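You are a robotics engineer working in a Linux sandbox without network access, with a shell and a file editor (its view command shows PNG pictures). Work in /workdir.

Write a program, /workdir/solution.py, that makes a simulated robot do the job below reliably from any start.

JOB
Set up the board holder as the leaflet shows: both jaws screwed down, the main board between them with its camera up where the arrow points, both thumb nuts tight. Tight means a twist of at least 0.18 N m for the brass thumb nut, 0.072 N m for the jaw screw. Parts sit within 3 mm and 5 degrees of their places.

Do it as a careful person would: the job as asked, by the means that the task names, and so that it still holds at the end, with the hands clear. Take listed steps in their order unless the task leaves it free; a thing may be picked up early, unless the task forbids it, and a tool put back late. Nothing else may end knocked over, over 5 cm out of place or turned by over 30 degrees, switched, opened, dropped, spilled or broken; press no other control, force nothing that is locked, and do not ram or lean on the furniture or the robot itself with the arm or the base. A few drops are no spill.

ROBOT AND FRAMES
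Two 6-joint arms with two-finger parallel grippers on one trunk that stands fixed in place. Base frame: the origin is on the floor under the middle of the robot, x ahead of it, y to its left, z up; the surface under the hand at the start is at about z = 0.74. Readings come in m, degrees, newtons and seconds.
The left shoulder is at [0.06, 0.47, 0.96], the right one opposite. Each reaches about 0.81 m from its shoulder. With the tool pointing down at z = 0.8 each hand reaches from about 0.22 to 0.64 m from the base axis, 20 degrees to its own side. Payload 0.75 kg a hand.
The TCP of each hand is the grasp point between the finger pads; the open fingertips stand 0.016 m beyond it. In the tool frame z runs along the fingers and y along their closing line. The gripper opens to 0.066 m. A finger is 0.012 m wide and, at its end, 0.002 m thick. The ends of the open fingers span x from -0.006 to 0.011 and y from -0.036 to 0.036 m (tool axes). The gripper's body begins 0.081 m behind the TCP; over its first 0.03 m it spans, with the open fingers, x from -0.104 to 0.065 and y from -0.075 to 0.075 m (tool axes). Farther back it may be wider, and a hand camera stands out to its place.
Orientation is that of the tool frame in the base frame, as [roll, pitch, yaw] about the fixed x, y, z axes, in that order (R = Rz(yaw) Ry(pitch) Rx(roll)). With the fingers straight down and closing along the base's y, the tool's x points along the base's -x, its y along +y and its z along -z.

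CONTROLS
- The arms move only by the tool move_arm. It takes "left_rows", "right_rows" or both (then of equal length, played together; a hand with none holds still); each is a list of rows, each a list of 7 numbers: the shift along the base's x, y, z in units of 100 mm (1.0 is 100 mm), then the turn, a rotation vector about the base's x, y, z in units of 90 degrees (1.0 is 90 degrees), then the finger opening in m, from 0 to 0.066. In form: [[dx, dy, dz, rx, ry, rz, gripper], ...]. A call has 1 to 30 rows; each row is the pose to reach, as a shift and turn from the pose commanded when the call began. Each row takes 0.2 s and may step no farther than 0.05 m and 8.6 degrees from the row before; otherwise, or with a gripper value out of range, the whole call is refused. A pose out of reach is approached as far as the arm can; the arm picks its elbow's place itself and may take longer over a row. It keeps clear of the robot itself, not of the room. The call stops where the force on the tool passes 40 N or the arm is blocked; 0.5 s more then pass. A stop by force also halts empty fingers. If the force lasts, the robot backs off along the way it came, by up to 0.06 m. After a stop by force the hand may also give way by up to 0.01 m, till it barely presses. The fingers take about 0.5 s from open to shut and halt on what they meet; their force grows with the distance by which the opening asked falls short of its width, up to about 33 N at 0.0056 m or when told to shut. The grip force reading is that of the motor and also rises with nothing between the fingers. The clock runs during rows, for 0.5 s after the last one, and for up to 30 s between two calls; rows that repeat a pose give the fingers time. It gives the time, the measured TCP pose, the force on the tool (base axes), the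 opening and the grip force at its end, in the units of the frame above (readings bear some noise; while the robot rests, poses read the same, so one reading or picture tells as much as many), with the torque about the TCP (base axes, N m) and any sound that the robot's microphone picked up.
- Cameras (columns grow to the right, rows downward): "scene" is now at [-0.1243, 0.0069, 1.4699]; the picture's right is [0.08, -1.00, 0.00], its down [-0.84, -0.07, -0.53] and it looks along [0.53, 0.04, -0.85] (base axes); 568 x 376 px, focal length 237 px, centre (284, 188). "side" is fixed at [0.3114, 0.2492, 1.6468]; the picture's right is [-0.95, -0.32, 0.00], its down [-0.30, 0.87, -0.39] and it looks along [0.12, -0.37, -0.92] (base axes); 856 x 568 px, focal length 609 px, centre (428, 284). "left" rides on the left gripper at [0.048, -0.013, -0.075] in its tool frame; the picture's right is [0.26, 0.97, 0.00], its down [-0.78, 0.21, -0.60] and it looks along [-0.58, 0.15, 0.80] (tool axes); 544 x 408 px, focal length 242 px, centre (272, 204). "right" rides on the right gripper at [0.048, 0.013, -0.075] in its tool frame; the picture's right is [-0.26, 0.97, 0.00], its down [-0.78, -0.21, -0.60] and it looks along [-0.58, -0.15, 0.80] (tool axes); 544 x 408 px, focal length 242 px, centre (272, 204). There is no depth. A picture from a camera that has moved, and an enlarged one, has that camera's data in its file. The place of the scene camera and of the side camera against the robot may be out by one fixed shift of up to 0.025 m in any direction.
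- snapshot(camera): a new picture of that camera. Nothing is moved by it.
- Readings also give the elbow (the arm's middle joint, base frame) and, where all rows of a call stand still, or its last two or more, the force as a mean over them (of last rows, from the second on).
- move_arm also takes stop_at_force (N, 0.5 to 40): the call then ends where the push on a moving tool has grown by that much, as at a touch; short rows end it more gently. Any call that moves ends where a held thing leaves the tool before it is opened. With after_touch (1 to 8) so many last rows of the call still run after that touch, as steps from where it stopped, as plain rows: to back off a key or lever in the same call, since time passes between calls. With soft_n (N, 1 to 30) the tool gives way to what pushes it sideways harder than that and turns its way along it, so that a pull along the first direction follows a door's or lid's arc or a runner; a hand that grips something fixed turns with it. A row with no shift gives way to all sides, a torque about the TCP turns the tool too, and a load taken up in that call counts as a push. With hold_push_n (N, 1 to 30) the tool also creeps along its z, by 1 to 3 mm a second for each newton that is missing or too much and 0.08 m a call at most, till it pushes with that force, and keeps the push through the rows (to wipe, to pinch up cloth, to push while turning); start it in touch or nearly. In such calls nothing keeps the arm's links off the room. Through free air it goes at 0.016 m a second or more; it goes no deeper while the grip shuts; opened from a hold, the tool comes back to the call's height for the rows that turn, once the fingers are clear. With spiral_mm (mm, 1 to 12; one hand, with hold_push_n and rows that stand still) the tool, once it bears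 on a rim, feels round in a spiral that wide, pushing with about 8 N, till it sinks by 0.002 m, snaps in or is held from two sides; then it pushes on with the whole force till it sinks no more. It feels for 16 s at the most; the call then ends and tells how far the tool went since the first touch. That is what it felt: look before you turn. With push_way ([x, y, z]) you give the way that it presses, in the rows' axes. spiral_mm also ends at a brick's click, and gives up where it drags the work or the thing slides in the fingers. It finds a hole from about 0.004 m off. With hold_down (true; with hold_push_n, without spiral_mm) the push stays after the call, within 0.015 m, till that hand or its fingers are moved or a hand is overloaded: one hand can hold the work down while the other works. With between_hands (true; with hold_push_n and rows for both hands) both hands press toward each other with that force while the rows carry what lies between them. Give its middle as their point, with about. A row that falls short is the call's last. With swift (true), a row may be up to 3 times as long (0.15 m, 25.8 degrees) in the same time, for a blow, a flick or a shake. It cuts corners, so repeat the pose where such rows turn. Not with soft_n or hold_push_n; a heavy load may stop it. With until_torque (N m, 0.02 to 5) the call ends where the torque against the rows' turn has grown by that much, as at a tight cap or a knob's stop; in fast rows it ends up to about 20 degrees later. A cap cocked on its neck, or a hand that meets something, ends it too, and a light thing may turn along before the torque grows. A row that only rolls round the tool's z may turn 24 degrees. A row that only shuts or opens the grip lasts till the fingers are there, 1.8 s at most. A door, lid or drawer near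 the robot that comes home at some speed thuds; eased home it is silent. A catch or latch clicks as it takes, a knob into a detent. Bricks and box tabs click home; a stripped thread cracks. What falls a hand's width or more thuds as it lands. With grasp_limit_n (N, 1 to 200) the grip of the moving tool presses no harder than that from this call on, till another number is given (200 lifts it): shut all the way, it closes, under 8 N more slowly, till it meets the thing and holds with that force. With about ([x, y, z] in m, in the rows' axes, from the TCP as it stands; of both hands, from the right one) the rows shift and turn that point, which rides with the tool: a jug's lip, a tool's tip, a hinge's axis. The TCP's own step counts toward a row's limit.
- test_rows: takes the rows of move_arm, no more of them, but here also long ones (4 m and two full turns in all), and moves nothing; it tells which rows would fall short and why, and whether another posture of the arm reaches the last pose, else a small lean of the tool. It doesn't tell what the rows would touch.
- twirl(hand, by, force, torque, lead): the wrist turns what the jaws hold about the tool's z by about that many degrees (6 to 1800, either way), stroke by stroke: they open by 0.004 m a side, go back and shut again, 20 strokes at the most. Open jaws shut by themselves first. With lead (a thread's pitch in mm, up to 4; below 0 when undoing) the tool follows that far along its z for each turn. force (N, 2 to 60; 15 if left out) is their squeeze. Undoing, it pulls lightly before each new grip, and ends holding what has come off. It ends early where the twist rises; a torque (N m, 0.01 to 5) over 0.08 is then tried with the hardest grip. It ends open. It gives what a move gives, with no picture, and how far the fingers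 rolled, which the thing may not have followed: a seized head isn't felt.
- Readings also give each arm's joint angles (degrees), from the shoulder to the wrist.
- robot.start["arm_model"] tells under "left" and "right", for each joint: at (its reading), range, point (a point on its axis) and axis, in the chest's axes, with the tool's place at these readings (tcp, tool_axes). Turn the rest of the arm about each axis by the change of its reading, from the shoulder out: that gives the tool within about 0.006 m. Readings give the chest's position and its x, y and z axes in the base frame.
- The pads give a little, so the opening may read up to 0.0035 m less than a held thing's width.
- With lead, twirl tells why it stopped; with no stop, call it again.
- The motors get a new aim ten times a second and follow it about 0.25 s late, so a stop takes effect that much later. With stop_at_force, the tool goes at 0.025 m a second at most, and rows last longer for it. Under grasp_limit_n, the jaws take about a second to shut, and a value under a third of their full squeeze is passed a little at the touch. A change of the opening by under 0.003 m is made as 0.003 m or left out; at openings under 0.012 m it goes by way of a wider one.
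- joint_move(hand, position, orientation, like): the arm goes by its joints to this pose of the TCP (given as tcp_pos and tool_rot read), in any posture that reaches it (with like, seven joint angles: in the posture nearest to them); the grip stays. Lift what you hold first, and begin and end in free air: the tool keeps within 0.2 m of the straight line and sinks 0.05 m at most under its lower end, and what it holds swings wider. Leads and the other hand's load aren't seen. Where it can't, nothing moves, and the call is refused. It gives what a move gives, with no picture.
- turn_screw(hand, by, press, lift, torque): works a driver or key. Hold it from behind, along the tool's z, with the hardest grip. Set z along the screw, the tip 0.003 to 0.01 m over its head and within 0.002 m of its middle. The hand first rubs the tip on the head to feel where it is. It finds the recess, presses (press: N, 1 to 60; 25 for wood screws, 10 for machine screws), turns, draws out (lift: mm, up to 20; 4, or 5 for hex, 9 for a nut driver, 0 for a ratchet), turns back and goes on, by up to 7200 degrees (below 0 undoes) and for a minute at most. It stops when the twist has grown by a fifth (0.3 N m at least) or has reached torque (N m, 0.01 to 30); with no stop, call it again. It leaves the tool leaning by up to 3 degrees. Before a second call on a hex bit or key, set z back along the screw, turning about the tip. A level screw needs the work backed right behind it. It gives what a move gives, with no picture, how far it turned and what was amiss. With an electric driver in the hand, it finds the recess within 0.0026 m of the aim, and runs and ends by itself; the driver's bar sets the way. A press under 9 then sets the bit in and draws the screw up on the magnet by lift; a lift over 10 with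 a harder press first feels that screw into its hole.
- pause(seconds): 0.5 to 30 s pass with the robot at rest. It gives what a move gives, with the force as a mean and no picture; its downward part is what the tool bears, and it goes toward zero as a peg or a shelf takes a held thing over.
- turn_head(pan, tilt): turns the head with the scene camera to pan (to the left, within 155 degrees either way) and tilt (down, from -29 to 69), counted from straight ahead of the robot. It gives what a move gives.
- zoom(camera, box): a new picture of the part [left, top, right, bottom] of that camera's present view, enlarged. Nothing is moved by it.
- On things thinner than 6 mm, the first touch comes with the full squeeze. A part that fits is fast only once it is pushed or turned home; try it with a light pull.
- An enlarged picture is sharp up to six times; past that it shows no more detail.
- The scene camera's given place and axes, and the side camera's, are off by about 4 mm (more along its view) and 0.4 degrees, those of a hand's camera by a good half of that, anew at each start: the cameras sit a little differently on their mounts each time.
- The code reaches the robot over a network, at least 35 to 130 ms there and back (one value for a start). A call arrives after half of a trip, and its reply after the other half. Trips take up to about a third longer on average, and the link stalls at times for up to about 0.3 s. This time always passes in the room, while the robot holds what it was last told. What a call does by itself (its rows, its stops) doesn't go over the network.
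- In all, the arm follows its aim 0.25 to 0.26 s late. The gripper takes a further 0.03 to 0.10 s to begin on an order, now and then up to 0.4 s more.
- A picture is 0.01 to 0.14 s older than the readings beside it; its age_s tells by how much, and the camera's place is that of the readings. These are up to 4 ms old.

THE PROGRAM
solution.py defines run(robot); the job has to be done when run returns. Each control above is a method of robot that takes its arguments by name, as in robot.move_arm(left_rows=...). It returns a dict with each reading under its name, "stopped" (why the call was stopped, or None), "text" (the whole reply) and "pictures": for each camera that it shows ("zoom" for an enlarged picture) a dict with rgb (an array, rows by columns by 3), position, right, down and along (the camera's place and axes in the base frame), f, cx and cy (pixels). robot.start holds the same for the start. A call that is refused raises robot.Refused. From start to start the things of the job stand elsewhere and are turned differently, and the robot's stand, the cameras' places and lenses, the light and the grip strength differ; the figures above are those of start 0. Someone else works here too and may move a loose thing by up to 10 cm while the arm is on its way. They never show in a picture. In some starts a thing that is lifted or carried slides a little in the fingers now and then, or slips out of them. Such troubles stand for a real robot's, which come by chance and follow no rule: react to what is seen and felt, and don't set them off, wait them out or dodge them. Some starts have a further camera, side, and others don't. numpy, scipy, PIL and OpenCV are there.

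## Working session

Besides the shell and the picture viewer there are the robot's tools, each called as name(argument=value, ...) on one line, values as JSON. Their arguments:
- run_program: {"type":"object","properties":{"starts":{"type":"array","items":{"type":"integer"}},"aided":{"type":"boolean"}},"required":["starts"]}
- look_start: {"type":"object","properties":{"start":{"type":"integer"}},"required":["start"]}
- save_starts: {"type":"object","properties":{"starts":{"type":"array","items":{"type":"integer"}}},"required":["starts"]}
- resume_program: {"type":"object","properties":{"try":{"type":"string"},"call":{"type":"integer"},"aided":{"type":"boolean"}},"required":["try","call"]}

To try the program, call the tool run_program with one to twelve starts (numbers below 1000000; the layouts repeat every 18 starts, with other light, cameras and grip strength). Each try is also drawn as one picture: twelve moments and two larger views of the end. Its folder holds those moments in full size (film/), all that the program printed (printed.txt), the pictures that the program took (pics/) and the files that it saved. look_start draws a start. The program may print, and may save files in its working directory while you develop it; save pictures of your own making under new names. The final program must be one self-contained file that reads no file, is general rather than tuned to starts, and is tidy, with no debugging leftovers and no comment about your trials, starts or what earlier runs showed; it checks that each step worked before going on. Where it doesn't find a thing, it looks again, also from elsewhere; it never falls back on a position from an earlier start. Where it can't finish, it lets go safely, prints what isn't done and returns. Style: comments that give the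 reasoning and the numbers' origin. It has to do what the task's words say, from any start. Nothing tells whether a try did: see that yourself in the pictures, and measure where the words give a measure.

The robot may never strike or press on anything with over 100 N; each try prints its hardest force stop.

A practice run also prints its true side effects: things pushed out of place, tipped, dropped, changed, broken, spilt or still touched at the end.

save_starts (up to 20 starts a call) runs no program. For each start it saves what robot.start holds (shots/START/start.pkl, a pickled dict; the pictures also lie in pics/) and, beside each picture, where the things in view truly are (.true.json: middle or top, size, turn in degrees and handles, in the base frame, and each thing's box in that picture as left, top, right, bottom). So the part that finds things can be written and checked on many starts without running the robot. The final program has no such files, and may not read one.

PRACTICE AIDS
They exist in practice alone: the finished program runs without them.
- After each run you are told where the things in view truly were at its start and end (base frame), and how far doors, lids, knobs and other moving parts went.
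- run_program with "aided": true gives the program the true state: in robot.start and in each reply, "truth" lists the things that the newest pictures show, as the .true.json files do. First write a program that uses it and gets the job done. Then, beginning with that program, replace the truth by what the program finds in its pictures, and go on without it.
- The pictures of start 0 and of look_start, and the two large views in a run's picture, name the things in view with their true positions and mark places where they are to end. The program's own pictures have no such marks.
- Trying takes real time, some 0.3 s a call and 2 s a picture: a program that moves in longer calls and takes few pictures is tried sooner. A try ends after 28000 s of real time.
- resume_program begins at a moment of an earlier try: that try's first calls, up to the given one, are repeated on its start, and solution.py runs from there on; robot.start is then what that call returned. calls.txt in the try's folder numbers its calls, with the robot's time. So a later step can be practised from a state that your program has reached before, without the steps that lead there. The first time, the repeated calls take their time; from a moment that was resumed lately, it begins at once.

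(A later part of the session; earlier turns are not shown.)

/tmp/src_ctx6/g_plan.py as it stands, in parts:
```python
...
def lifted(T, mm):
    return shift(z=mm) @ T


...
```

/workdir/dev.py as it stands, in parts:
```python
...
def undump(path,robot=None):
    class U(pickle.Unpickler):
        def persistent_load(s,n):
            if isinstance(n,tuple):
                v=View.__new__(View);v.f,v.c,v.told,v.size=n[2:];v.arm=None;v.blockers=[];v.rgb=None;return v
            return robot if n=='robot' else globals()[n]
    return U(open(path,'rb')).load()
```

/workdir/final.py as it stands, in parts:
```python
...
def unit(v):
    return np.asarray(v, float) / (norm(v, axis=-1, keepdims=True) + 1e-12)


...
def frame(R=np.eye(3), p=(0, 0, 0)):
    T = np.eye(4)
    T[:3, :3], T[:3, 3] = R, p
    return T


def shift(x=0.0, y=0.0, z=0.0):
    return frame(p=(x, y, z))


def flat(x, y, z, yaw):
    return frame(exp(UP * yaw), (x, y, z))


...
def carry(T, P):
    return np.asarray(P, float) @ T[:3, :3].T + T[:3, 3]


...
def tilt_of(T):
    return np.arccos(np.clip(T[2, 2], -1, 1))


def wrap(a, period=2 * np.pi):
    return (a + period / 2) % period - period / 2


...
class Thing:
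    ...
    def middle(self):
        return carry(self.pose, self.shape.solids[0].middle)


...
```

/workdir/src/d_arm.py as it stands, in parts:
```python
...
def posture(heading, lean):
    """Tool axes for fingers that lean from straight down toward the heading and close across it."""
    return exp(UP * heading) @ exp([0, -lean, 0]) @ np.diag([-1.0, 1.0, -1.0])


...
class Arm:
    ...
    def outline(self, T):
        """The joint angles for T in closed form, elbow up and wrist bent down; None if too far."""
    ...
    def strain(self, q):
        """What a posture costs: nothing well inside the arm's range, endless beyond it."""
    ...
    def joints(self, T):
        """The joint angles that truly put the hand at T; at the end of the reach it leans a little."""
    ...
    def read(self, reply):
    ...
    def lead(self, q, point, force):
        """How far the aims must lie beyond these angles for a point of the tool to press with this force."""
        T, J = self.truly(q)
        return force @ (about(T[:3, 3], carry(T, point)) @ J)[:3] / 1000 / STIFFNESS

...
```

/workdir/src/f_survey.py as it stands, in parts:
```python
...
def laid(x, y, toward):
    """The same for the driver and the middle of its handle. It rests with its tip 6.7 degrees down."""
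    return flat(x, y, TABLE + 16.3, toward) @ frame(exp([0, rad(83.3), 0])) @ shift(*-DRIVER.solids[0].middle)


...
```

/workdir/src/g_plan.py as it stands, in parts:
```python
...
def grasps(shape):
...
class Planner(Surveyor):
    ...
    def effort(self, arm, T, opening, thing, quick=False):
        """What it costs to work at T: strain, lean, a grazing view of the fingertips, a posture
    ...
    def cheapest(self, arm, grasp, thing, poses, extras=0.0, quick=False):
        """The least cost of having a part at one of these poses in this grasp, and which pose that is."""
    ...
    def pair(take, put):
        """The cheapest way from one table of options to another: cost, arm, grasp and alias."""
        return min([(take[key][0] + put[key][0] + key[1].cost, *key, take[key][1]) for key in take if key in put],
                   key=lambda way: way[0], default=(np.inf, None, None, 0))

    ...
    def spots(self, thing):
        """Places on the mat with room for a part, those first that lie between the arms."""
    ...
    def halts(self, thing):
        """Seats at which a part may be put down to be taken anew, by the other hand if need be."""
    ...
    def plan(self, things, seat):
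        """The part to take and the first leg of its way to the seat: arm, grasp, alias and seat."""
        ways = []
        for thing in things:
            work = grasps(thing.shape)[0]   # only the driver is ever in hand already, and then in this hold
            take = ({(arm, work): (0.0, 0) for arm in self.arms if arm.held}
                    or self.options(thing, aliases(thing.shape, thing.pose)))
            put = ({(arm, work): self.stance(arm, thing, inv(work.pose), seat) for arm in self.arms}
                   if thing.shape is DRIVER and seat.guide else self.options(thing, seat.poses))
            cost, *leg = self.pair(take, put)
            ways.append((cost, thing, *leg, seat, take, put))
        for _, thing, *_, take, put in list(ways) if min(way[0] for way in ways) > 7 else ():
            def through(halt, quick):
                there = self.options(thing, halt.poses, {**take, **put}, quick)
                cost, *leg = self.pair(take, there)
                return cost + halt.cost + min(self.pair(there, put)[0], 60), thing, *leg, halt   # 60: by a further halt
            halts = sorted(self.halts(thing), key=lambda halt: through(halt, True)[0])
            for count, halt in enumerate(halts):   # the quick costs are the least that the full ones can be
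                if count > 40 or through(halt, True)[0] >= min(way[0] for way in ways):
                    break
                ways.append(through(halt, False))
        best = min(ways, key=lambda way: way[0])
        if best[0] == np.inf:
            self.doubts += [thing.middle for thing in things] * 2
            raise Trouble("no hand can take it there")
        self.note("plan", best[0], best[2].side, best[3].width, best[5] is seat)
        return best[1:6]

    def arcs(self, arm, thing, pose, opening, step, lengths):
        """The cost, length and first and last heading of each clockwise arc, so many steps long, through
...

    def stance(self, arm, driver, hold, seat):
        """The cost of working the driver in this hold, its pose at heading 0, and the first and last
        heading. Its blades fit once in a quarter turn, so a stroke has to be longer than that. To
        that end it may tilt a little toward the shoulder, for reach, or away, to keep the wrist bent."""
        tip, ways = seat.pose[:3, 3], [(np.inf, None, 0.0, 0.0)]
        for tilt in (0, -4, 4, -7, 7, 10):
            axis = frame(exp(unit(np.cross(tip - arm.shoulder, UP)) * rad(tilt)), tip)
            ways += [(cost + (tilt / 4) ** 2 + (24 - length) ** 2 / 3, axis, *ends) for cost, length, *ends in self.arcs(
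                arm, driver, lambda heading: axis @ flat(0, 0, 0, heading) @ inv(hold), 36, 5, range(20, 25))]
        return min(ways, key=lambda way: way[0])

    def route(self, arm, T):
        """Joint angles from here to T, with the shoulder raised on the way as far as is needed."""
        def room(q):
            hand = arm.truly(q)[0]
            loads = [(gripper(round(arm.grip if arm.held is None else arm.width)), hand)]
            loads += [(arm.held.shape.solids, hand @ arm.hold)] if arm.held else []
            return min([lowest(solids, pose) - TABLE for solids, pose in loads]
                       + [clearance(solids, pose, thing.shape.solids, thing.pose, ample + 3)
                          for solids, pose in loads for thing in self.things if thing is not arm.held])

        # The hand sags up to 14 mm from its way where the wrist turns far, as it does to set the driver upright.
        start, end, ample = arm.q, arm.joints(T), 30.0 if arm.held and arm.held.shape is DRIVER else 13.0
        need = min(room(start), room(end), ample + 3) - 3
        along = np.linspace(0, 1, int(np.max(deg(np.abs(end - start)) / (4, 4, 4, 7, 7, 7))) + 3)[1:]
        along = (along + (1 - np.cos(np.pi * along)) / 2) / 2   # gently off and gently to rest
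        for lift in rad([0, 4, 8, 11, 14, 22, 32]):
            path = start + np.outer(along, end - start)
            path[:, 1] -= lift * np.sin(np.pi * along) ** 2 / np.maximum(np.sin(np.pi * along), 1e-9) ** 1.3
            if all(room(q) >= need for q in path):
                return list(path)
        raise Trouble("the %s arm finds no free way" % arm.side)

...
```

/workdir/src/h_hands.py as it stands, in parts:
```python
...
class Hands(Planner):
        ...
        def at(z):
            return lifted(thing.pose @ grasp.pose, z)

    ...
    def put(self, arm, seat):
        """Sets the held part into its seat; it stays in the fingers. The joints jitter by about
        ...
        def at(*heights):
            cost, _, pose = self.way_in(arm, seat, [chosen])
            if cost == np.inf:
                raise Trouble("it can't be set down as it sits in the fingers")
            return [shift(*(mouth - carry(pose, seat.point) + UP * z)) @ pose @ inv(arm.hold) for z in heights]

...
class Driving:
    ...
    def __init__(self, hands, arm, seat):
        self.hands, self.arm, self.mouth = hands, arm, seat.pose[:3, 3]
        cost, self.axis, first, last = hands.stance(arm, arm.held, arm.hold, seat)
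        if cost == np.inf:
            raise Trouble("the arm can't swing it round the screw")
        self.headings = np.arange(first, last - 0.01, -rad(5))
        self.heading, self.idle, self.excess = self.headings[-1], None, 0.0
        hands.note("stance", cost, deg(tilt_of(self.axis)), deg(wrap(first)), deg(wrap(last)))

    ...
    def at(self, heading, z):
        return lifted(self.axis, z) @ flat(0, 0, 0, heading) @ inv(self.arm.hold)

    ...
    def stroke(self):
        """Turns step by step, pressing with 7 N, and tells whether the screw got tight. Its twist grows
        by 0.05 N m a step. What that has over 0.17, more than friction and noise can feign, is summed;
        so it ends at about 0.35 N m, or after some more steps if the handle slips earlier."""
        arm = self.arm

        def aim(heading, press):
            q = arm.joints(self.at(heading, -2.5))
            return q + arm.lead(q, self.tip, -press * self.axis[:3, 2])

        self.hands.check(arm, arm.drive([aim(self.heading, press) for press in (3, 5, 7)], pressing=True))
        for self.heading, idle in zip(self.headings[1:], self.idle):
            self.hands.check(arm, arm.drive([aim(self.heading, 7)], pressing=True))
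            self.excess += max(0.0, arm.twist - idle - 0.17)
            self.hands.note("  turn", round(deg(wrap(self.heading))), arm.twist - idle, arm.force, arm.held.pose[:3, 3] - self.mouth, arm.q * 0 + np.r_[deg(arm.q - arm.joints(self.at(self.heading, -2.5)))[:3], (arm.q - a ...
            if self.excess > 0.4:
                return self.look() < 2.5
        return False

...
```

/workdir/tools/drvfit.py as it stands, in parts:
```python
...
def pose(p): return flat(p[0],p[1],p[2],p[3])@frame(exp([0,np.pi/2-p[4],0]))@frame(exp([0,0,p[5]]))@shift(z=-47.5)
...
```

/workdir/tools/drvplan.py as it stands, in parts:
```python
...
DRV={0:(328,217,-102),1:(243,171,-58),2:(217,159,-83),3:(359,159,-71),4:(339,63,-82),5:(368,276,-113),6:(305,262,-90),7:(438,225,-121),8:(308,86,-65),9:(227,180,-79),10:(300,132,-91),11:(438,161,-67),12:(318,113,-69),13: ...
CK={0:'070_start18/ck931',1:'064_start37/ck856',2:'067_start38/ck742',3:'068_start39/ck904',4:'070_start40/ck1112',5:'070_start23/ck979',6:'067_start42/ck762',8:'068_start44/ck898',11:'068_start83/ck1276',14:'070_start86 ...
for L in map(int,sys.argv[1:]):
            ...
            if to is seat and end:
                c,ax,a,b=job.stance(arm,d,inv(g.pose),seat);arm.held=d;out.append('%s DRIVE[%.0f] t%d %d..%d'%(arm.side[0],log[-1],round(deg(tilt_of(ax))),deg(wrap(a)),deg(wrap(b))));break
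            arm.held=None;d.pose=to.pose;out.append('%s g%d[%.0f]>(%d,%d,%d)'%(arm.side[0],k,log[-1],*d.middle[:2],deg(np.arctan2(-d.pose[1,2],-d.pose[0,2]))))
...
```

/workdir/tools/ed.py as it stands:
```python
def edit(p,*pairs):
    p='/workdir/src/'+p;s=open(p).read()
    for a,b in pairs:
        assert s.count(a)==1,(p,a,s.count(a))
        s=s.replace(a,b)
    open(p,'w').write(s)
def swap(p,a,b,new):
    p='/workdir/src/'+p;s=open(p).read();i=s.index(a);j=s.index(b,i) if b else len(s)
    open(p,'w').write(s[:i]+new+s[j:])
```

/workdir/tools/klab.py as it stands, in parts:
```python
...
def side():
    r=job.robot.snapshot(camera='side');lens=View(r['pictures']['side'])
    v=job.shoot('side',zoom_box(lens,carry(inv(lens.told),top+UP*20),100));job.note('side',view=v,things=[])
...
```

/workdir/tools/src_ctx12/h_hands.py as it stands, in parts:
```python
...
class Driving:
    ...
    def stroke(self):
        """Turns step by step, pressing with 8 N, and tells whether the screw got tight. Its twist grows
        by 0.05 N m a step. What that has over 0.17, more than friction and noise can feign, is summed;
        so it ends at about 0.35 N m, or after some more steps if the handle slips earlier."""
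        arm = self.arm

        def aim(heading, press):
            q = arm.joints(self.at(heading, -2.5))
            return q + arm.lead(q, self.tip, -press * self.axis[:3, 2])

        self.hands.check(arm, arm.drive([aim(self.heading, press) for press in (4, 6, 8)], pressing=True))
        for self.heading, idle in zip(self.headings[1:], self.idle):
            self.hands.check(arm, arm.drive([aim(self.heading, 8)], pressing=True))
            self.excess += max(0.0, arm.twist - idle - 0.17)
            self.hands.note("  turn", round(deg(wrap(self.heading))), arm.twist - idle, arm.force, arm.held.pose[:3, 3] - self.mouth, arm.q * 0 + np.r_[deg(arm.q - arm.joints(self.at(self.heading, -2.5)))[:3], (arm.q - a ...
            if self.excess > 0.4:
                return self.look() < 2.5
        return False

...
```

```bash
cd /workdir && cat > /tmp/st.py <<'P'
exec(open('/workdir/dev.py').read())
for ck in ('108_start33/ck1499','068_start83/ck1276'):
    job,*_=undump('runs/%s_mount.pkl'%ck);job.origins={}
    seat=job.seat(DRIVER,-1);tip=seat.pose[:3,3];d=Thing(DRIVER,np.eye(4));print(ck,tip)
    for ang in (40,50,60):
      hold=inv(frame(posture(0, rad(ang)), UP * 65) @ shift(*UP * 12 - TIP))
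      for arm in job.arms:
        for tilt in (-7,0,4,7,10,14):
            axis = frame(exp(unit(np.cross(tip - arm.shoulder, UP)) * rad(tilt)), tip)
            s=''
            for h in range(120,-121,-5):
                T=axis@flat(0,0,0,rad(h))@inv(hold);q=arm.outline(T)
                if q is None: s+='.'
                elif arm.strain(q)==np.inf:
                    spare = deg(np.minimum(q - arm.limits[:, 0], arm.limits[:, 1] - q))
                    s+='s' if spare[1]<.8 else 'w' if spare[3:].min()<6 else 'p' if deg(q[4])<18 else 'f'
                else:
                    e=job.effort(arm,T,36,d);s+='c' if e==np.inf else str(min(9,int(e/2)))
            print(ang,arm.side[0],'%3d'%tilt,s,5*(sum(c.isdigit() for c in s)-1))
P
python /tmp/st.py
```

```text
108_start33/ck1499 [585.89  -0.27 769.8 ]
40 l  -7 ...............................cccc.............. -5
40 l   0 .........................c11111111111112......... 65
40 l   4 .......................s111111111111111112....... 85
40 l   7 ......................c111111222pp222111112...... 85
40 l  10 .....................c11111222pppppp22221112..... 75
40 l  14 ....................211222223pppppppp33222222c... 80
40 r  -7 ................................................. -5
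40 r   0 ..........c11111111111c.......................... 50
40 r   4 ........2111111111111111s........................ 75
40 r   7 ......s211112222222211111c....................... 85
40 r  10 .....c2112222pppppp22211115...................... 70
40 r  14 ....32222233pppppppp32222212..................... 75
50 l  -7 ..........................c111111111111s......... 55
50 l   0 ........................2222223pppp2222224....... 65
50 l   4 ......................s2222233pppppp3322223...... 65
50 l   7 ......................3222333ppppppp43333227..... 70
50 l  10 .....................63333334pppppppp4333333s.... 70
50 l  14 ....................933333445fppwppp554443333s... 85
50 r  -7 ..........c1111111111c........................... 45
50 r   0 ........222222pppp222222s........................ 55
50 r   4 ......s222233pppppp332222s....................... 55
50 r   7 .....s322333pppppppp333223s...................... 55
50 r  10 .....5333344pppppppp4333334...................... 65
50 r  14 ....83334445ppppwppp54433335..................... 75
60 l  -7 ........................s32223ppppp332224........ 50
60 l   0 .......................7333344pppppp443333s...... 60
60 l   4 ......................s4444455ppwppp5444444s..... 65
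60 l   7 .....................s6444455ffpwwpff554444s..... 60
60 l  10 .....................s445555ffffwwfff6555556s.... 60
60 l  14 ....................s755556fffffwwffff666555s.... 55
60 r  -7 ........s32233pppp33222s......................... 45
60 r   0 .......533344pppppp443334s....................... 55
60 r   4 ......s444455pppppp5544448....................... 60
60 r   7 .....s544455fpppwpp6554444s...................... 60
60 r  10 .....s55555ffffwwfff6555549s..................... 55
60 r  14 ....s65566fffffwwffff665555s..................... 50
068_start83/ck1276 [592.93  13.22 769.8 ]
40 l  -7 ...............................ccc............... -5
40 l   0 .........................c1110011100111c......... 60
40 l   4 .......................s11111111111111111c....... 80
40 l   7 ......................c11111122222222111112...... 95
40 l  10 .....................c11111222ppppp322211112..... 80
40 l  14 ....................211222223pppppppp32222222s... 80
40 r  -7 ................................................. -5
40 r   0 ..........c1111111111c........................... 45
40 r   4 ........2111111111111112......................... 75
40 r   7 ......s211112222222111112s....................... 85
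40 r  10 .....s2112222pppppp2221112s...................... 65
40 r  14 ....42222233pppppppp32222124..................... 75
50 l  -7 ..........................c111111111112.......... 55
50 l   0 .......................s2222222ppp32222227....... 70
50 l   4 ......................s2222233pppppp3222225...... 65
50 l   7 ......................3222333ppppppp4333223s..... 65
50 l  10 .....................52333334ppppppp44333333s.... 75
50 l  14 ....................833333445fppwppp554443334s... 85
50 r  -7 ..........s2111111112s........................... 45
50 r   0 ........2222223pp3222222......................... 65
50 r   4 ......s322233pppppp332222s....................... 55
50 r   7 ......333333pppppppp332223....................... 55
50 r  10 .....6333344pppppppp4333336...................... 65
50 r  14 ....93344445pppwpppp54433338..................... 75
60 l  -7 ........................s322233pppp322226........ 55
60 l   0 .......................6333344pppppp443333s...... 60
60 l   4 ......................s4444455ppwppp5444445s..... 65
60 l   7 .....................s5444455ffpwppf5554444s..... 65
60 l  10 .....................s445555ffffwwfff5555557s.... 60
60 l  14 ....................s755556fffffwwffff666555s.... 55
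60 r  -7 ........s32233pppp33223s......................... 45
60 r   0 .......633344pppppp443336........................ 55
60 r   4 ......s444455pppppp544444s....................... 55
60 r   7 .....s544555fppwppp5554445s...................... 60
60 r  10 .....s55555ffffwwfff555544s...................... 50
60 r  14 ....s75666fffffwwffff655556s..................... 50
```

```bash
cd /workdir && awk '/mount driver 1/,/mount driver 0/' runs/108_start64/log.txt | grep -E "tip|held|turn" | awk '!/turn/ || (++n%3==0)' | cut -c1-130 | tail -42; echo; awk '/mount driver 1/,/mount driver 0/' runs/108_start33/log.txt | grep -E "tip|held|turn" | awk '!/turn/ || (++n%3==0)' | cut -c1-130 | tail -40
```

```text
c839 held 0.80 88 [0.2 -0.6 -1.5 -1.2 -0.7 -0.5] #58
c884 held 0.72 118 [-1.9 1.4 -0.5 -5.3 -8.4 2.7] #61
c889 held 0.73 124 [0.0 -0.1 -0.2 0.2 0.3 6.4] #62
c889 tip [-2.6 -1.8 23.6] [44.0 -2.4 54.3]
c916 held 0.70 120 [-0.2 0.1 0.2 0.9 0.6 9.7] #63
c916 tip [-0.8 1.1 12.2] [44.0 -2.4 54.0]
c920 held 0.72 122 [-0.1 0.0 -0.1 0.4 0.5 6.7] #64
c920 tip [2.0 -0.3 7.5] [44.1 -2.3 54.2]
c936 held 0.73 119 [0.1 -0.2 -0.0 0.5 0.5 6.1] #65
c936 tip [-0.3 0.1 -2.5] [44.2 -2.4 54.1]
c940   turn 95 0.01 [11.3 6.4 1.3] [-1.3 -1.3 -1.0] [0.05 -0.14 -0.20 -0.64 0.75 -0.23] 55.0 63.0
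c943   turn 80 -0.04 [9.7 6.2 2.1] [-1.1 -1.3 -1.3] [-0.02 -0.18 -0.08 -0.61 0.59 0.05] 55.0 63.0
c946   turn 65 -0.02 [10.9 7.5 -0.1] [-0.8 -1.2 -1.4] [-0.2 0.0 -0.5 -0.7 1.2 0.1] 55.0 63.0
c949   turn 50 0.03 [10.3 7.7 -0.2] [-1.7 -2.3 -0.8] [-0.3 -0.3 -0.1 0.2 1.2 -0.3] 55.0 63.0
c952   turn 35 -0.02 [-6.3 -6.4 10.9] [-1.3 -2.5 -0.9] [-0.2 -0.3 -0.0 1.3 0.9 -1.3] 55.0 63.0
c955   turn 20 0.10 [-3.2 -4.7 9.3] [-0.6 -1.9 -1.2] [-0.3 -0.3 0.0 1.6 0.2 -1.6] 55.0 63.0
c958   turn 5 -0.03 [-3.4 -4.1 8.4] [0.1 -1.0 -2.0] [-0.3 -0.2 0.0 0.9 -0.2 -0.9] 55.0 63.0
c961   turn -10 -0.01 [-2.1 -3.5 7.3] [0.3 -0.6 -2.5] [-0.30 -0.04 -0.14 0.71 -0.08 -0.78] 55.0 63.0
c968 held 0.74 126 [-0.1 0.2 0.0 1.0 0.7 7.0] #66
c968 tip [0.4 -0.7 8.2] [44.0 -2.3 54.2]
c989 held 0.71 116 [0.0 -0.2 -0.1 0.5 0.5 6.2] #67
c989 tip [-0.4 0.1 -2.5] [44.2 -2.3 54.1]
c993   turn 95 0.02 [13.2 9.1 -1.2] [-0.4 0.0 -2.5] [0.17 0.02 -0.17 -0.49 0.30 -0.86] 55.0 63.0
c996   turn 80 -0.00 [11.4 8.3 -0.5] [-0.9 -0.9 -2.1] [0.05 -0.20 0.18 -0.26 0.19 -0.83] 55.0 63.0
c999   turn 65 0.03 [11.9 8.1 -1.2] [-1.6 -2.1 -1.6] [-0.04 -0.38 0.38 -0.36 0.26 -0.26] 55.0 63.0
c1002   turn 50 -0.01 [9.1 6.7 1.8] [-1.9 -1.9 -1.7] [-0.24 -0.28 0.15 0.62 0.70 -0.46] 55.0 63.0
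c1005   turn 35 -0.00 [-3.7 -3.6 7.8] [-2.1 -1.2 -2.3] [-0.0 -0.1 -0.1 1.0 0.7 -0.9] 56.0 63.0
c1008   turn 20 0.05 [-3.3 -3.3 7.2] [-2.5 -0.8 -2.4] [0.0 -0.1 -0.1 1.4 0.6 -1.0] 56.0 63.0
c1011   turn 5 -0.01 [-2.5 -4.0 7.2] [-2.7 -0.3 -2.5] [-0.0 -0.2 0.1 1.0 0.1 -0.8] 56.0 63.0
c1014   turn -10 0.04 [-2.3 -4.3 8.2] [-2.5 0.6 -2.4] [0.0 0.0 -0.4 1.0 0.4 -0.8] 56.0 63.0
c1020 held 0.75 131 [-0.7 3.1 -0.1 3.3 1.0 5.8] #68
c1020 tip [0.2 3.6 8.2] [41.6 -2.7 56.1]
c1036 held 0.72 123 [0.0 -0.1 0.0 0.7 0.3 6.3] #69
c1036 tip [-0.4 0.1 -2.6] [41.7 -2.7 56.0]
c1040   turn 95 -0.00 [13.2 7.7 0.6] [-0.2 -0.0 -2.6] [0.2 -0.2 0.2 -0.4 -0.1 -1.1] 56.0 63.0
c1043   turn 80 0.01 [11.7 7.8 -1.0] [-0.6 -1.3 -2.4] [0.0 -0.2 0.4 -0.1 -0.0 -1.2] 56.0 63.0
c1046   turn 65 0.03 [9.6 7.0 0.2] [-1.1 -1.4 -2.2] [-0.2 -0.2 0.2 0.6 0.4 -1.4] 56.0 63.0
c1049   turn 50 -0.02 [10.9 7.5 0.1] [-1.3 -1.0 -2.5] [-0.02 -0.15 0.20 0.18 0.17 -0.46] 56.0 63.0
c1052   turn 35 0.04 [-7.2 -6.8 10.3] [-2.7 -1.7 -3.4] [-0.0 -0.1 0.3 1.1 0.2 -1.9] 47.0 63.0
c1055   turn 20 0.27 [-4.4 -4.9 9.0] [-2.7 -1.2 -3.4] [0.1 -0.2 0.4 0.3 -0.1 -1.8] 33.0 63.0
c1059 held 0.74 125 [3.5 0.3 0.0 1.0 -2.6 9.4] #70
c1059 tip [0.2 -0.2 -3.2] [38.7 -3.1 57.9]

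c2200 held 0.71 122 [-0.0 -0.2 0.2 0.9 0.3 10.7] #173
c2200 tip [-3.2 1.8 23.1] [44.3 0.0 54.4]
c2227 held 0.70 121 [-0.0 -0.1 -0.0 0.6 0.4 9.8] #174
c2227 tip [-1.1 -1.0 12.0] [44.4 -0.1 54.4]
c2231 held 0.74 126 [-0.0 0.1 -0.0 0.7 0.4 10.5] #175
c2231 tip [-2.7 0.2 2.7] [44.3 -0.0 54.5]
c2237 held 0.74 127 [0.0 -0.1 -0.0 0.6 0.4 10.4] #176
c2237 tip [0.2 -1.9 0.4] [44.4 -0.1 54.4]
c2241   turn 80 -0.03 [14.1 4.3 3.4] [0.60 -0.44 -0.15] [0.03 -0.28 -0.00 -0.28 0.19 -0.71] -29.0 -120.0
c2244   turn 65 0.07 [13.0 4.2 1.6] [-0.34 -0.31 -0.53] [-0.10 -0.24 0.09 0.20 0.35 -0.75] -29.0 -120.0
c2247   turn 50 0.03 [11.7 4.3 1.7] [-0.31 -0.38 -0.37] [-0.2 -0.5 0.8 1.5 -0.5 -1.9] -29.0 -120.0
c2250   turn 35 0.01 [8.0 3.1 2.1] [-0.34 -0.82 -0.37] [-0.4 -0.5 0.7 2.5 -0.4 -2.8] -29.0 -120.0
c2253   turn 20 0.05 [-4.9 -4.5 9.3] [1.8 0.6 -1.2] [-0.2 -0.2 0.5 0.1 -1.1 0.1] -29.0 -120.0
c2256   turn 5 0.00 [-5.7 -4.2 8.4] [-0.4 2.4 -2.5] [0.1 -0.3 0.8 -0.7 -1.2 1.1] -29.0 -120.0
c2259   turn -10 -0.01 [-6.3 -5.9 9.9] [-0.1 2.9 -2.4] [0.1 -0.6 1.3 -0.7 -1.7 1.2] -29.0 -120.0
c2262   turn -25 0.09 [-6.0 -6.6 9.4] [0.1 3.4 -2.9] [0.2 -0.5 1.2 -0.4 -1.5 0.9] -29.0 -120.0
c2268 held 0.72 125 [1.3 3.0 0.3 3.4 -0.9 9.2] #177
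c2268 tip [-0.2 2.0 7.1] [41.9 -1.6 55.8]
c2275 held 0.73 123 [0.1 0.1 -0.0 0.4 -0.1 8.9] #178
c2275 tip [0.8 -1.6 0.9] [41.8 -1.7 55.9]
c2279   turn 80 0.00 [15.3 4.9 2.5] [1.1 -2.2 0.1] [-0.27 -0.05 -0.43 -0.10 0.76 -0.64] -29.0 -120.0
c2282   turn 65 0.04 [15.3 4.8 0.6] [-1.3 -2.8 -0.3] [-0.4 -0.4 0.4 0.3 0.6 -0.9] -29.0 -120.0
c2285   turn 50 0.01 [11.8 3.9 0.4] [-1.9 -4.3 -4.1] [-0.6 -0.3 0.9 1.4 0.1 -1.9] -29.0 -120.0
c2288   turn 35 0.03 [11.4 3.9 0.8] [-1.8 -3.7 -4.0] [-0.6 -0.3 0.8 2.2 -0.1 -2.5] -29.0 -120.0
c2291   turn 20 0.05 [-8.8 -5.7 9.1] [-1.0 -2.9 -4.4] [-0.4 -0.1 0.5 1.1 -0.3 -1.5] -32.0 -120.0
c2294   turn 5 -0.01 [-9.2 -6.2 8.9] [-0.1 -2.7 -4.6] [-0.5 -0.2 0.9 0.5 -1.1 -0.5] -33.0 -120.0
c2297   turn -10 0.01 [-7.2 -7.2 8.8] [-0.4 -3.2 -4.8] [-0.4 -0.5 1.5 -0.3 -1.3 0.4] -33.0 -120.0
c2300   turn -25 -0.04 [-9.1 -8.4 9.7] [-0.9 -4.1 -4.9] [-0.4 -0.5 1.4 0.1 -0.9 -0.1] -33.0 -120.0
c2306 held 0.72 119 [0.8 -4.4 0.8 -3.1 0.1 10.0] #179
c2306 tip [1.5 -5.1 6.1] [45.0 -2.0 52.7]
c2319 held 0.72 118 [0.1 -0.1 -0.1 0.2 0.5 7.4] #180
c2319 tip [-0.3 -0.6 -1.3] [45.1 -2.0 52.7]
c2323   turn 80 -0.01 [17.5 6.4 -2.0] [0.5 0.1 -1.8] [0.1 0.0 -0.3 -0.3 0.4 -1.2] -33.0 -120.0
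c2326   turn 65 0.03 [15.8 6.1 -1.5] [-0.4 -1.4 -1.8] [-0.2 -0.0 -0.1 0.2 0.8 -1.3] -33.0 -120.0
c2329   turn 50 -0.02 [13.5 5.0 -1.0] [-1.0 -1.2 -1.7] [-0.4 -0.2 0.4 1.7 0.5 -2.2] -33.0 -120.0
c2332   turn 35 0.11 [12.6 5.9 -1.7] [-2.8 -1.1 -2.6] [-0.4 -0.5 1.0 3.3 -0.2 -3.8] -42.0 -120.0
c2335   turn 20 0.15 [-8.9 -5.9 9.2] [-3.5 -0.3 -3.0] [-0.2 -0.6 1.2 1.7 -1.1 -2.3] -56.0 -120.0
c2338   turn 5 0.30 [-7.3 -6.6 10.1] [-2.6 1.3 -2.9] [-0.1 -0.7 1.5 -0.0 -1.9 -1.1] -70.0 -120.0
c2341 held 0.73 120 [4.2 -0.4 -0.2 -0.1 -3.4 9.6] #181
c2341 tip [0.1 -0.0 -3.7] [41.9 -2.6 55.4]
```

```bash
cd /workdir && cat > tools/contact.py <<'P'
import json,numpy as np,sys,re
np.set_printoptions(precision=1,suppress=True,linewidth=220)
R=sys.argv[1];which=int(sys.argv[2]);every=int(sys.argv[3]) if len(sys.argv)>3 else 2
M={}
for l in open(R+'/moves.txt'):
    m=json.loads(l);M[m[0]]=m
L=[l for l in open(R+'/log.txt') if l.startswith('c')]
n=-1;on=False
for l in L:
    w=l.split()
    if w[1]=='stance': n+=1;on=n==which;on and print(l.strip())
    if not on: continue
    if w[1]=='idle': end=int(w[0][1:]);N=len(l.split('[')[1].split(']')[0].split());k=0
    if w[1]=='tip': k=0;print(l.strip())
    if w[1]=='turn':
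        c=int(w[0][1:]);d=M[end-N+1+k];m=M[c];k+=1
        if k%every==0: print(w[2],w[3],'dF',np.array(m[-1])-d[-1],'dry',np.array(d[-1]),'tip',l.split('[')[2].split(']')[0],l.rsplit(']',1)[1].strip())
    if w[1]=='==' : break
P
python tools/contact.py runs/108_start64 1 3;python tools/contact.py runs/108_start43 0 2; python tools/contact.py runs/108_start31 1 2
```

```text
c884 stance 5.14 7.00 110.00 -10.00
c889 tip [-2.6 -1.8 23.6] [44.0 -2.4 54.3]
c916 tip [-0.8 1.1 12.2] [44.0 -2.4 54.0]
c920 tip [2.0 -0.3 7.5] [44.1 -2.3 54.2]
c936 tip [-0.3 0.1 -2.5] [44.2 -2.4 54.1]
95 0.01 dF [-1.2 -1.4  7. ] dry [12.5  7.8 -5.7] tip -1.3 -1.3 -1.0 55.0 63.0
80 -0.04 dF [-1.1 -0.6  7.9] dry [10.8  6.8 -5.8] tip -1.1 -1.3 -1.3 55.0 63.0
65 -0.02 dF [0.4 1.  6. ] dry [10.5  6.5 -6.1] tip -0.8 -1.2 -1.4 55.0 63.0
50 0.03 dF [1.1 0.7 6.4] dry [ 9.2  7.  -6.6] tip -1.7 -2.3 -0.8 55.0 63.0
35 -0.02 dF [ 0.2  1.6 10.3] dry [-6.5 -8.   0.6] tip -1.3 -2.5 -0.9 55.0 63.0
20 0.10 dF [2.2 2.9 7.8] dry [-5.4 -7.6  1.5] tip -0.6 -1.9 -1.2 55.0 63.0
5 -0.03 dF [2.7 4.2 7.2] dry [-6.1 -8.3  1.2] tip 0.1 -1.0 -2.0 55.0 63.0
-10 -0.01 dF [4.7 5.9 6.3] dry [-6.8 -9.4  1. ] tip 0.3 -0.6 -2.5 55.0 63.0
c968 tip [0.4 -0.7 8.2] [44.0 -2.3 54.2]
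c989 tip [-0.4 0.1 -2.5] [44.2 -2.3 54.1]
95 0.02 dF [0.7 1.3 4.5] dry [12.5  7.8 -5.7] tip -0.4 0.0 -2.5 55.0 63.0
80 -0.00 dF [0.6 1.5 5.3] dry [10.8  6.8 -5.8] tip -0.9 -0.9 -2.1 55.0 63.0
65 0.03 dF [1.4 1.6 4.9] dry [10.5  6.5 -6.1] tip -1.6 -2.1 -1.6 55.0 63.0
50 -0.01 dF [-0.1 -0.3  8.4] dry [ 9.2  7.  -6.6] tip -1.9 -1.9 -1.7 55.0 63.0
35 -0.00 dF [2.8 4.4 7.2] dry [-6.5 -8.   0.6] tip -2.1 -1.2 -2.3 56.0 63.0
20 0.05 dF [2.1 4.3 5.7] dry [-5.4 -7.6  1.5] tip -2.5 -0.8 -2.4 56.0 63.0
5 -0.01 dF [3.6 4.3 6. ] dry [-6.1 -8.3  1.2] tip -2.7 -0.3 -2.5 56.0 63.0
-10 0.04 dF [4.5 5.1 7.2] dry [-6.8 -9.4  1. ] tip -2.5 0.6 -2.4 56.0 63.0
c1020 tip [0.2 3.6 8.2] [41.6 -2.7 56.1]
c1036 tip [-0.4 0.1 -2.6] [41.7 -2.7 56.0]
95 -0.00 dF [ 0.7 -0.1  6.3] dry [12.5  7.8 -5.7] tip -0.2 -0.0 -2.6 56.0 63.0
80 0.01 dF [0.9 1.  4.8] dry [10.8  6.8 -5.8] tip -0.6 -1.3 -2.4 56.0 63.0
65 0.03 dF [-0.9  0.5  6.3] dry [10.5  6.5 -6.1] tip -1.1 -1.4 -2.2 56.0 63.0
50 -0.02 dF [1.7 0.5 6.7] dry [ 9.2  7.  -6.6] tip -1.3 -1.0 -2.5 56.0 63.0
35 0.04 dF [-0.7  1.2  9.7] dry [-6.5 -8.   0.6] tip -2.7 -1.7 -3.4 47.0 63.0
20 0.27 dF [1.  2.7 7.5] dry [-5.4 -7.6  1.5] tip -2.7 -1.2 -3.4 33.0 63.0
c1059 tip [0.2 -0.2 -3.2] [38.7 -3.1 57.9]
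c1063 stance 5.67 0.00 10.00 -95.00
c1068 tip [1.8 2.7 29.5] [44.5 0.9 54.2]
c1092 tip [1.3 -0.9 11.6] [44.6 0.9 54.1]
c1096 tip [0.4 1.2 2.3] [44.4 0.9 54.1]
c1103 tip [0.1 0.1 -2.3] [44.8 0.8 54.0]
0 0.07 dF [-1.8  3.9  7. ] dry [ 13.9 -19.4  -5.2] tip -0.1 0.4 -2.5 150.0 51.0
-10 0.06 dF [-3.5  3.3  5.5] dry [ 13.1 -16.   -5.2] tip -0.3 0.2 -2.5 150.0 51.0
-20 0.04 dF [-3.1  2.4  5.5] dry [ 13.4 -15.6  -5.7] tip -0.7 0.7 -2.2 150.0 51.0
-30 0.03 dF [-2.5  2.2  6. ] dry [ 13.  -14.8  -5.1] tip -0.7 0.6 -2.3 150.0 51.0
-40 0.00 dF [-3.3  2.8  5.9] dry [ 13.5 -13.2  -4.5] tip -0.7 1.2 -3.6 151.0 51.0
-50 0.11 dF [ 3.3 -1.5  9.7] dry [-11.    7.7   0.6] tip 1.1 -0.9 -3.9 144.0 51.0
-60 0.20 dF [ 4.7 -2.6 10.3] dry [-12.5   8.8   0.6] tip 1.2 -1.6 -3.6 135.0 51.0
-70 0.30 dF [ 4.8 -3.3  7.9] dry [-12.7   7.8   1.1] tip 1.0 -1.8 -3.6 125.0 51.0
c1123 tip [0.2 -0.4 -3.1] [45.5 0.7 52.9]
c985 stance 3.73 4.00 105.00 -15.00
c991 tip [2.7 0.2 28.0] [44.6 -0.2 54.2]
c1018 tip [0.7 -0.6 13.2] [44.6 -0.2 54.2]
c1022 tip [0.2 -1.7 5.4] [44.7 -0.2 54.4]
c1036 tip [-0.2 0.3 -2.1] [44.7 -0.3 54.2]
95 0.02 dF [-2.8 -0.4  6. ] dry [18.7  7.9 -5.7] tip -0.9 -1.7 -2.1 84.0 -6.0
85 -0.01 dF [-3.3 -1.7  6.4] dry [16.3  8.4 -4.7] tip -1.2 -1.8 -2.1 84.0 -6.0
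75 0.00 dF [-0.6 -1.4  6.1] dry [14.2  7.4 -6.6] tip -1.6 -2.1 -3.1 84.0 -6.0
65 0.09 dF [-1.7 -0.5  5. ] dry [14.   6.7 -5.6] tip -2.0 -2.2 -3.1 81.0 -6.0
55 0.13 dF [-2.4 -2.5  7.9] dry [12.9  7.2 -6.8] tip -2.7 -1.7 -3.6 71.0 -6.0
45 0.24 dF [-1.6 -3.   6.8] dry [12.2  7.5 -6.5] tip -3.0 -1.5 -3.4 61.0 -6.0
35 0.25 dF [-1.  -1.8  6.8] dry [ 9.4  6.9 -6. ] tip -4.0 -1.7 -3.4 51.0 -6.0
c1054 tip [0.3 0.0 -3.4] [41.4 -1.7 56.6]
```

```bash
cd /workdir && python - <<'P'
exec(open('tools/ed.py').read())
swap('g_plan.py','    def stance(','    def route(','''    def stance(self, arm, driver, hold, seat):
        """The cost of working the driver in this hold, its pose at each heading, and the first and
        last heading. Its blades fit once in a quarter turn, so a stroke has to be longer than that.
        To that end it may tilt a little: away from the shoulder, to keep the wrist bent, or toward
        it, for reach, and then the more (flare) the farther the hand has swung to the side."""
        tip, ways = seat.pose[:3, 3], [(np.inf, None, 0.0, 0.0)]
        across, bearing = unit(np.cross(tip - arm.shoulder, UP)), np.arctan2(*(tip - arm.shoulder)[1::-1])
        for tilt, flare in rad([(0, 0), (-4, 0), (-7, 0), (0, 8), (-4, 16), (0, 16), (3, 12), (3, 20)]):
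            def pose(heading, tilt=tilt, flare=flare):
                return frame(exp(across * (tilt + flare * (1 - np.cos(heading - bearing)))), tip) @ flat(0, 0, 0, heading)

            for cost, length, *ends in self.arcs(arm, driver, lambda h: pose(h) @ inv(hold), 36, 5, range(14, 25)):
                tilts = deg([tilt_of(pose(heading)) for heading in np.linspace(*ends, 5)])
                ways.append((cost + np.mean(tilts ** 2) / 16 + (24 - length) ** 2 / 3, pose, *ends))
        return min(ways, key=lambda way: way[0])

''')
edit('g_plan.py',
("""            ways.append((cost, thing, *leg, seat, take, put))
""","""            ways.append((cost, thing, *leg, seat, take, {key: way for key, way in put.items() if way[0] < np.inf}))
"""),
("""            halts = sorted(self.halts(thing), key=lambda halt: through(halt, True)[0])
""","""            halts = sorted(self.halts(thing) if put else [], key=lambda halt: through(halt, True)[0])
"""))
edit('h_hands.py',
("cost, self.axis, first, last = hands.stance","cost, self.pose, first, last = hands.stance"),
("deg(tilt_of(self.axis)), deg(wrap(first))","deg(tilt_of(self.pose(first))), deg(tilt_of(self.pose((first + last) / 2))), deg(tilt_of(self.pose(last))), deg(wrap(first))"),
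("return lifted(self.axis, z) @ flat(0, 0, 0, heading) @ inv(self.arm.hold)","return lifted(self.pose(heading), z) @ inv(self.arm.hold)"),
("""        arm = self.arm

        def aim(heading, press):
            q = arm.joints(self.at(heading, -2.5))
            return q + arm.lead(q, self.tip, -press * self.axis[:3, 2])
""","""        arm, drift = self.arm, np.zeros(2)

        def aim(heading, press):
            q = arm.joints(shift(*-drift) @ self.at(heading, -2.5))
            return q + arm.lead(q, self.tip, -press * self.pose(heading)[:3, 2])
"""),
("""            self.excess += max(""","""            # The hand is steered back over the recess, or the handle would swing between the pads.
            drift = 0.8 * drift + 0.5 * (arm.held.pose[:2, 3] - self.mouth[:2])
            self.excess += max("""),
("""pressing with 7 N""","""pressing with 8 N"""),
("""for press in (3, 5, 7)]""","""for press in (4, 6, 8)]"""),
("""aim(self.heading, 7)]""","""aim(self.heading, 8)]"""))
s=open('tools/drvplan.py').read()
s=s.replace("round(deg(tilt_of(ax)))","round(deg(tilt_of(ax(a))))*100+round(deg(tilt_of(ax((a+b)/2))))").replace("17:'064_start53/ck1023'","17:'064_start53/ck1023',7:'108_start43/ck1035',9:'108_start27/ck674',10:'108_start64/ck697',12:'108_start66/ck834',13:'108_start31/ck801',15:'108_start33/ck1499'")
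open('tools/drvplan.py','w').write(s)
P
(python tools/drvplan.py 11 15 7 9 10 12 13 0 1 > /tmp/p1.txt 2>&1 &) ; python tools/drvplan.py 2 3 4 5 6 8 14 16 17; sleep 30; cat /tmp/p1.txt
```

```text
2 17s l g16[24]>(440,180,-150) | l DRIVE[12] t707 0..-119 | l DRIVE[17] t1003 -14..-109 | l g0[18]>(440,180,-150) | l g16[9]>(208,186,-83)
3 24s l g3[13]>(320,180,150) | l DRIVE[10] t404 20..-99 | l g0[22]>(320,180,60) | r DRIVE[12] t404 99..-19 | r g0[11]>(440,50,90) | l g3[0]>(344,185,-71)
4 19s l g4[13]>(330,10,150) | r DRIVE[10] t404 99..-19 | r DRIVE[5] t707 95..-24 | r g0[10]>(330,10,150) | l g4[0]>(330,90,-82)
5 16s l DRIVE[10] t504 24..-95 | l g0[20]>(400,110,29) | r DRIVE[10] t0 99..-19 | r g0[10]>(400,110,29) | l g3[0]>(373,301,-113)
6 9s l DRIVE[15] t1407 95..-19 | l DRIVE[3] t404 4..-115 | l g0[7]>(300,290,-90)
8 18s l g4[14]>(340,50,29) | r DRIVE[11] t404 109..-9 | r DRIVE[4] t0 175..60 | r g0[11]>(340,50,29) | l g4[0]>(291,111,-65)
14 25s l g4[13]>(330,60,-180) | l DRIVE[10] t404 15..-105 | l g0[22]>(400,10,0) | r DRIVE[12] t707 95..-24 | r g0[10]>(400,10,0) | l g4[0]>(358,77,-69)
16 12s l g4[18]>(330,170,60) | l DRIVE[15] t1407 104..-14 | l DRIVE[3] t404 9..-109 | l g0[10]>(330,170,60) | l g4[0]>(290,218,-61)
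17 23s l g3[13]>(340,170,150) | l DRIVE[10] t304 20..-99 | l g0[21]>(350,120,29) | r DRIVE[10] t404 99..-19 | r g0[10]>(350,120,29) | l g4[0]>(328,198,-72)
11 12s l DRIVE[18] t1203 15..-95 | l g0[20]>(380,110,29) | r DRIVE[10] t404 90..-29 | r g0[10]>(380,110,29) | l g3[0]>(422,186,-67)
15 16s l DRIVE[16] t1203 15..-95 | l g0[20]>(430,30,0) | r DRIVE[10] t404 90..-29 | r g0[10]>(430,30,0) | l g4[0]>(435,135,-98)
7 17s l DRIVE[10] t404 15..-100 | l g0[22]>(340,140,90) | r DRIVE[12] t707 99..-19 | r g0[10]>(340,140,90) | l g4[0]>(447,249,-121)
9 16s l g16[18]>(390,210,-180) | l DRIVE[10] t404 4..-115 | l DRIVE[23] t803 -19..-104 | l g0[14]>(390,210,-180) | l g16[4]>(216,207,-79)
10 16s l DRIVE[11] t404 15..-105 | l DRIVE[9] t1203 0..-114 | l g0[7]>(295,159,-91)
12 26s l g4[12]>(360,120,-180) | l DRIVE[9] t404 15..-105 | l g0[24]>(400,50,29) | r DRIVE[13] t707 99..-19 | r g0[12]>(400,50,29) | l g4[0]>(302,139,-69)
13 17s l DRIVE[11] t404 20..-99 | l g0[20]>(430,90,29) | r DRIVE[10] t304 95..-24 | r g0[10]>(430,90,29) | l g4[0]>(399,132,-68)
0 15s l DRIVE[10] t404 15..-105 | l g0[24]>(380,-120,-29) | r DRIVE[12] t707 104..-14 | r g0[10]>(260,-20,150) | l g3[0]>(328,244,-102)
1 23s l g14[15]>(410,250,-180) | l DRIVE[10] t404 4..-115 | l g0[20]>(400,120,29) | r DRIVE[9] t0 4..-115 | r g0[12]>(400,120,29) | l g14[3]>(223,194,-58)
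```

```bash
cd /workdir && python - <<'P'
exec(open('tools/ed.py').read())
edit('g_plan.py',
("rad([(0, 0), (-4, 0), (-7, 0), (0, 8), (-4, 16), (0, 16), (3, 12), (3, 20)])","rad([(0, 0), (-4, 0), (4, 0), (-7, 0), (7, 0), (10, 0), (0, 8), (0, 16), (3, 12), (3, 20)])"),
("36, 5, range(14, 25)):","36, 5, range(16, 25)):"),
("""                ways.append((cost + np.mean(tilts ** 2) / 16 + (24 - length) ** 2 / 3, pose, *ends))
""","""                cost += np.mean((tilts / 4) ** 2 + (tilts / 7) ** 4) + (24 - length) ** 2 / 3 + 25 * (length < 20)
                ways.append((cost, pose, *ends))
"""),
("min(self.pair(there, put)[0], 60), thing, *leg, halt   # 60: by a further halt","min(self.pair(there, put)[0], 80), thing, *leg, halt   # 80: by a further halt"))
P
(python tools/drvplan.py 11 15 7 9 10 12 13 0 1 > /tmp/p1.txt 2>&1 &) ; python tools/drvplan.py 2 3 4 5 6 8 14 16 17 | cut -c1-150; sleep 20; cut -c1-150 /tmp/p1.txt
```

```text
2 14s l g16[25]>(530,30,60) | r DRIVE[12] t404 119..0 | r DRIVE[2] t0 4..-115 | r g0[20]>(530,30,60) | l g16[9]>(208,186,-83)
3 20s l g3[13]>(320,180,150) | l DRIVE[10] t404 20..-99 | l g0[22]>(320,180,60) | r DRIVE[13] t404 99..-19 | r g0[11]>(440,50,90) | l g3[0]>(344,185,-
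4 19s l g4[13]>(330,10,150) | r DRIVE[10] t0 104..-14 | r DRIVE[6] t707 95..-24 | r g0[10]>(330,10,150) | l g4[0]>(330,90,-82)
5 17s l DRIVE[10] t404 20..-99 | l g0[20]>(400,110,29) | r DRIVE[10] t0 99..-19 | r g0[10]>(400,110,29) | l g3[0]>(373,301,-113)
6 8s l DRIVE[13] t404 -69..-180 | l DRIVE[3] t0 0..-114 | l g0[7]>(300,290,-90)
8 18s l g4[14]>(340,50,29) | r DRIVE[11] t404 109..-9 | r DRIVE[4] t0 175..60 | r g0[11]>(340,50,29) | l g4[0]>(291,111,-65)
14 21s l g4[13]>(330,60,-180) | l DRIVE[10] t400 15..-105 | l g0[23]>(400,10,0) | r DRIVE[13] t707 95..-24 | r g0[10]>(400,10,0) | l g4[0]>(358,77,-69
16 13s l g4[19]>(330,170,60) | l DRIVE[16] t707 -59..-170 | l DRIVE[3] t0 9..-109 | l g0[10]>(330,170,60) | l g4[0]>(290,218,-61)
17 16s l g3[13]>(340,170,150) | l DRIVE[10] t404 15..-105 | l g0[21]>(350,120,29) | r DRIVE[10] t404 99..-19 | r g0[10]>(350,120,29) | l g4[0]>(328,19
11 12s l DRIVE[21] t1203 15..-95 | l g0[20]>(380,110,29) | r DRIVE[10] t404 95..-24 | r g0[10]>(380,110,29) | l g3[0]>(422,186,-67)
15 15s l DRIVE[19] t1203 15..-95 | l g0[20]>(430,30,0) | r DRIVE[10] t404 95..-24 | r g0[10]>(430,30,0) | l g4[0]>(435,135,-98)
7 16s l DRIVE[10] t400 15..-100 | l g0[23]>(340,140,90) | r DRIVE[13] t707 99..-19 | r g0[10]>(340,140,90) | l g4[0]>(447,249,-121)
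9 17s l g16[18]>(390,210,-180) | l DRIVE[10] t404 0..-119 | l DRIVE[49] t803 -19..-104 | l g0[14]>(390,210,-180) | l g16[4]>(216,207,-79)
10 17s l DRIVE[11] t404 4..-115 | l DRIVE[13] t1203 0..-109 | l g0[7]>(295,159,-91)
12 24s l g4[13]>(360,120,-180) | l DRIVE[10] t0 9..-109 | l g0[25]>(400,50,29) | r DRIVE[14] t707 99..-19 | r g0[12]>(400,50,29) | l g4[0]>(302,139,-6
13 17s l DRIVE[12] t0 20..-99 | l g0[21]>(430,90,29) | r DRIVE[11] t404 104..-14 | r g0[10]>(430,90,29) | l g4[0]>(399,132,-68)
0 15s l DRIVE[10] t404 9..-109 | l g0[25]>(380,-120,-29) | r DRIVE[13] t707 104..-14 | r g0[10]>(260,-20,150) | l g3[0]>(328,244,-102)
1 24s l g14[16]>(410,250,-180) | l DRIVE[10] t404 0..-119 | l g0[20]>(400,120,29) | r DRIVE[9] t0 4..-115 | r g0[12]>(400,120,29) | l g14[3]>(223,194,
```

```bash
cd /workdir && cat > /tmp/h9.py <<'P'
exec(open('/workdir/dev.py').read())
job,*_=undump('runs/108_start27/ck674_mount.pkl');job.origins={};job.doubts=[]
d=Thing(DRIVER,laid(390,210,np.pi));job.loose=[t for t in job.loose if t.shape is not SCREW]+[d]
print([(t.shape.name,t.middle.round()) for t in job.things])
print(np.array(job.spots(d)).tolist())
work=grasps(DRIVER)[0];L,R=job.arms;seat=job.seat(DRIVER,1)
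print([job.stance(a,d,inv(work.pose),seat)[0] for a in job.arms])
res=[]
for h in job.halts(d):
    row=[job.cheapest(a,work,d,h.poses,quick=q)[0] for a in job.arms for q in (True,False)]
    res.append((row[0]+row[2]+h.cost,row,carry(h.pose,DRIVER.solids[0].middle)[:2],deg(np.arctan2(-h.pose[1,2],-h.pose[0,2]))))
res.sort(key=lambda r:r[0]);print(len(res))
for r in res[:14]: print(round(r[0],1),np.array(r[1]),r[2],round(r[3]))
P
python /tmp/h9.py
```

```text
[('holder', array([381., -83., 747.])), ('jaw', array([380., -13., 760.])), ('jaw', array([ 380., -152.,  760.])), ('screw', array([ 380., -171.,  757.])), ('screw', array([381.,   5., 757.])), ('thumb nut', array([ 234., -255.,  747.])), ('thumb nut', array([ 230., -180.,  747.])), ('board', array([262.,  35., 741.])), ('block', array([316., 131., 745.])), ('driver', array([390., 210., 756.])), ('', array([ 619., -182.,  834.])), ('', array([226., 201., 757.])), ('', array([226., 175., 750.])), ('', array([231., -84., 746.])), ('', array([ 780., -516.,  746.]))]
[[450.0, 80.0], [400.0, 100.0], [430.0, 130.0], [490.0, 100.0], [470.0, 0.0], [390.0, 150.0], [470.0, -50.0], [480.0, 50.0], [470.0, 150.0], [540.0, 100.0], [420.0, 180.0], [520.0, 140.0], [470.0, -100.0], [290.0, -70.0], [500.0, 180.0], [460.0, 200.0], [390.0, 210.0], [590.0, 90.0]]
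[np.float64(48.66338412251246), np.float64(2.424375396636195)]
166
5.8 [1.26  inf 1.5   inf] [400. 100.] 30
5.9 [1.25  inf 1.68  inf] [450.  80.] 30
7.3 [1.79  inf 2.16  inf] [480.  50.] 30
inf [1.42  inf  inf  inf] [450.  80.] 0
inf [inf inf inf inf] [450.  80.] 60
inf [ inf  inf 4.77  inf] [450.  80.] 90
inf [inf inf inf inf] [450.  80.] 120
inf [inf inf inf inf] [450.  80.] 150
inf [inf inf inf inf] [450.  80.] -180
inf [1.45 7.33  inf  inf] [450.  80.] -90
inf [inf inf inf inf] [450.  80.] -60
inf [inf inf inf inf] [450.  80.] -30
inf [1.48  inf  inf  inf] [400. 100.] 0
inf [1.17  inf  inf  inf] [400. 100.] 60
```

```bash
cd /workdir && python - <<'P'
exec(open('tools/ed.py').read())
edit('g_plan.py',
("min(self.pair(there, put)[0], 80), thing, *leg, halt   # 80: by a further halt","min(self.pair(there, put)[0], further), thing, *leg, halt"),
("""        ways = []
        for thing in things:
            work =""","""        ways, further = [], 30 if any(arm.held for arm in self.arms) else 80   # what a second halt is taken to cost
        for thing in things:
            work ="""))
P
python tools/drvplan.py 9 0 12 | cut -c1-250; echo /workdir/runs/108_start33/ck1499_mount.pkl > resume.txt; echo driver > steps.txt
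```

```text
9 16s l g16[18]>(390,210,-180) | l DRIVE[10] t404 0..-119 | l g0[40]>(390,210,120) | l DRIVE[55] t803 -19..-104 | l g0[14]>(390,210,-180) | l g16[4]>(216,207,-79)
0 15s l DRIVE[10] t404 9..-109 | l g0[25]>(380,-120,-29) | r DRIVE[13] t707 104..-14 | r g0[10]>(260,-20,150) | l g3[0]>(328,244,-102)
12 17s l g4[13]>(360,120,-180) | l DRIVE[10] t0 9..-109 | l g0[25]>(400,50,29) | r DRIVE[14] t707 99..-19 | r g0[12]>(400,50,29) | l g4[0]>(302,139,-69)
```

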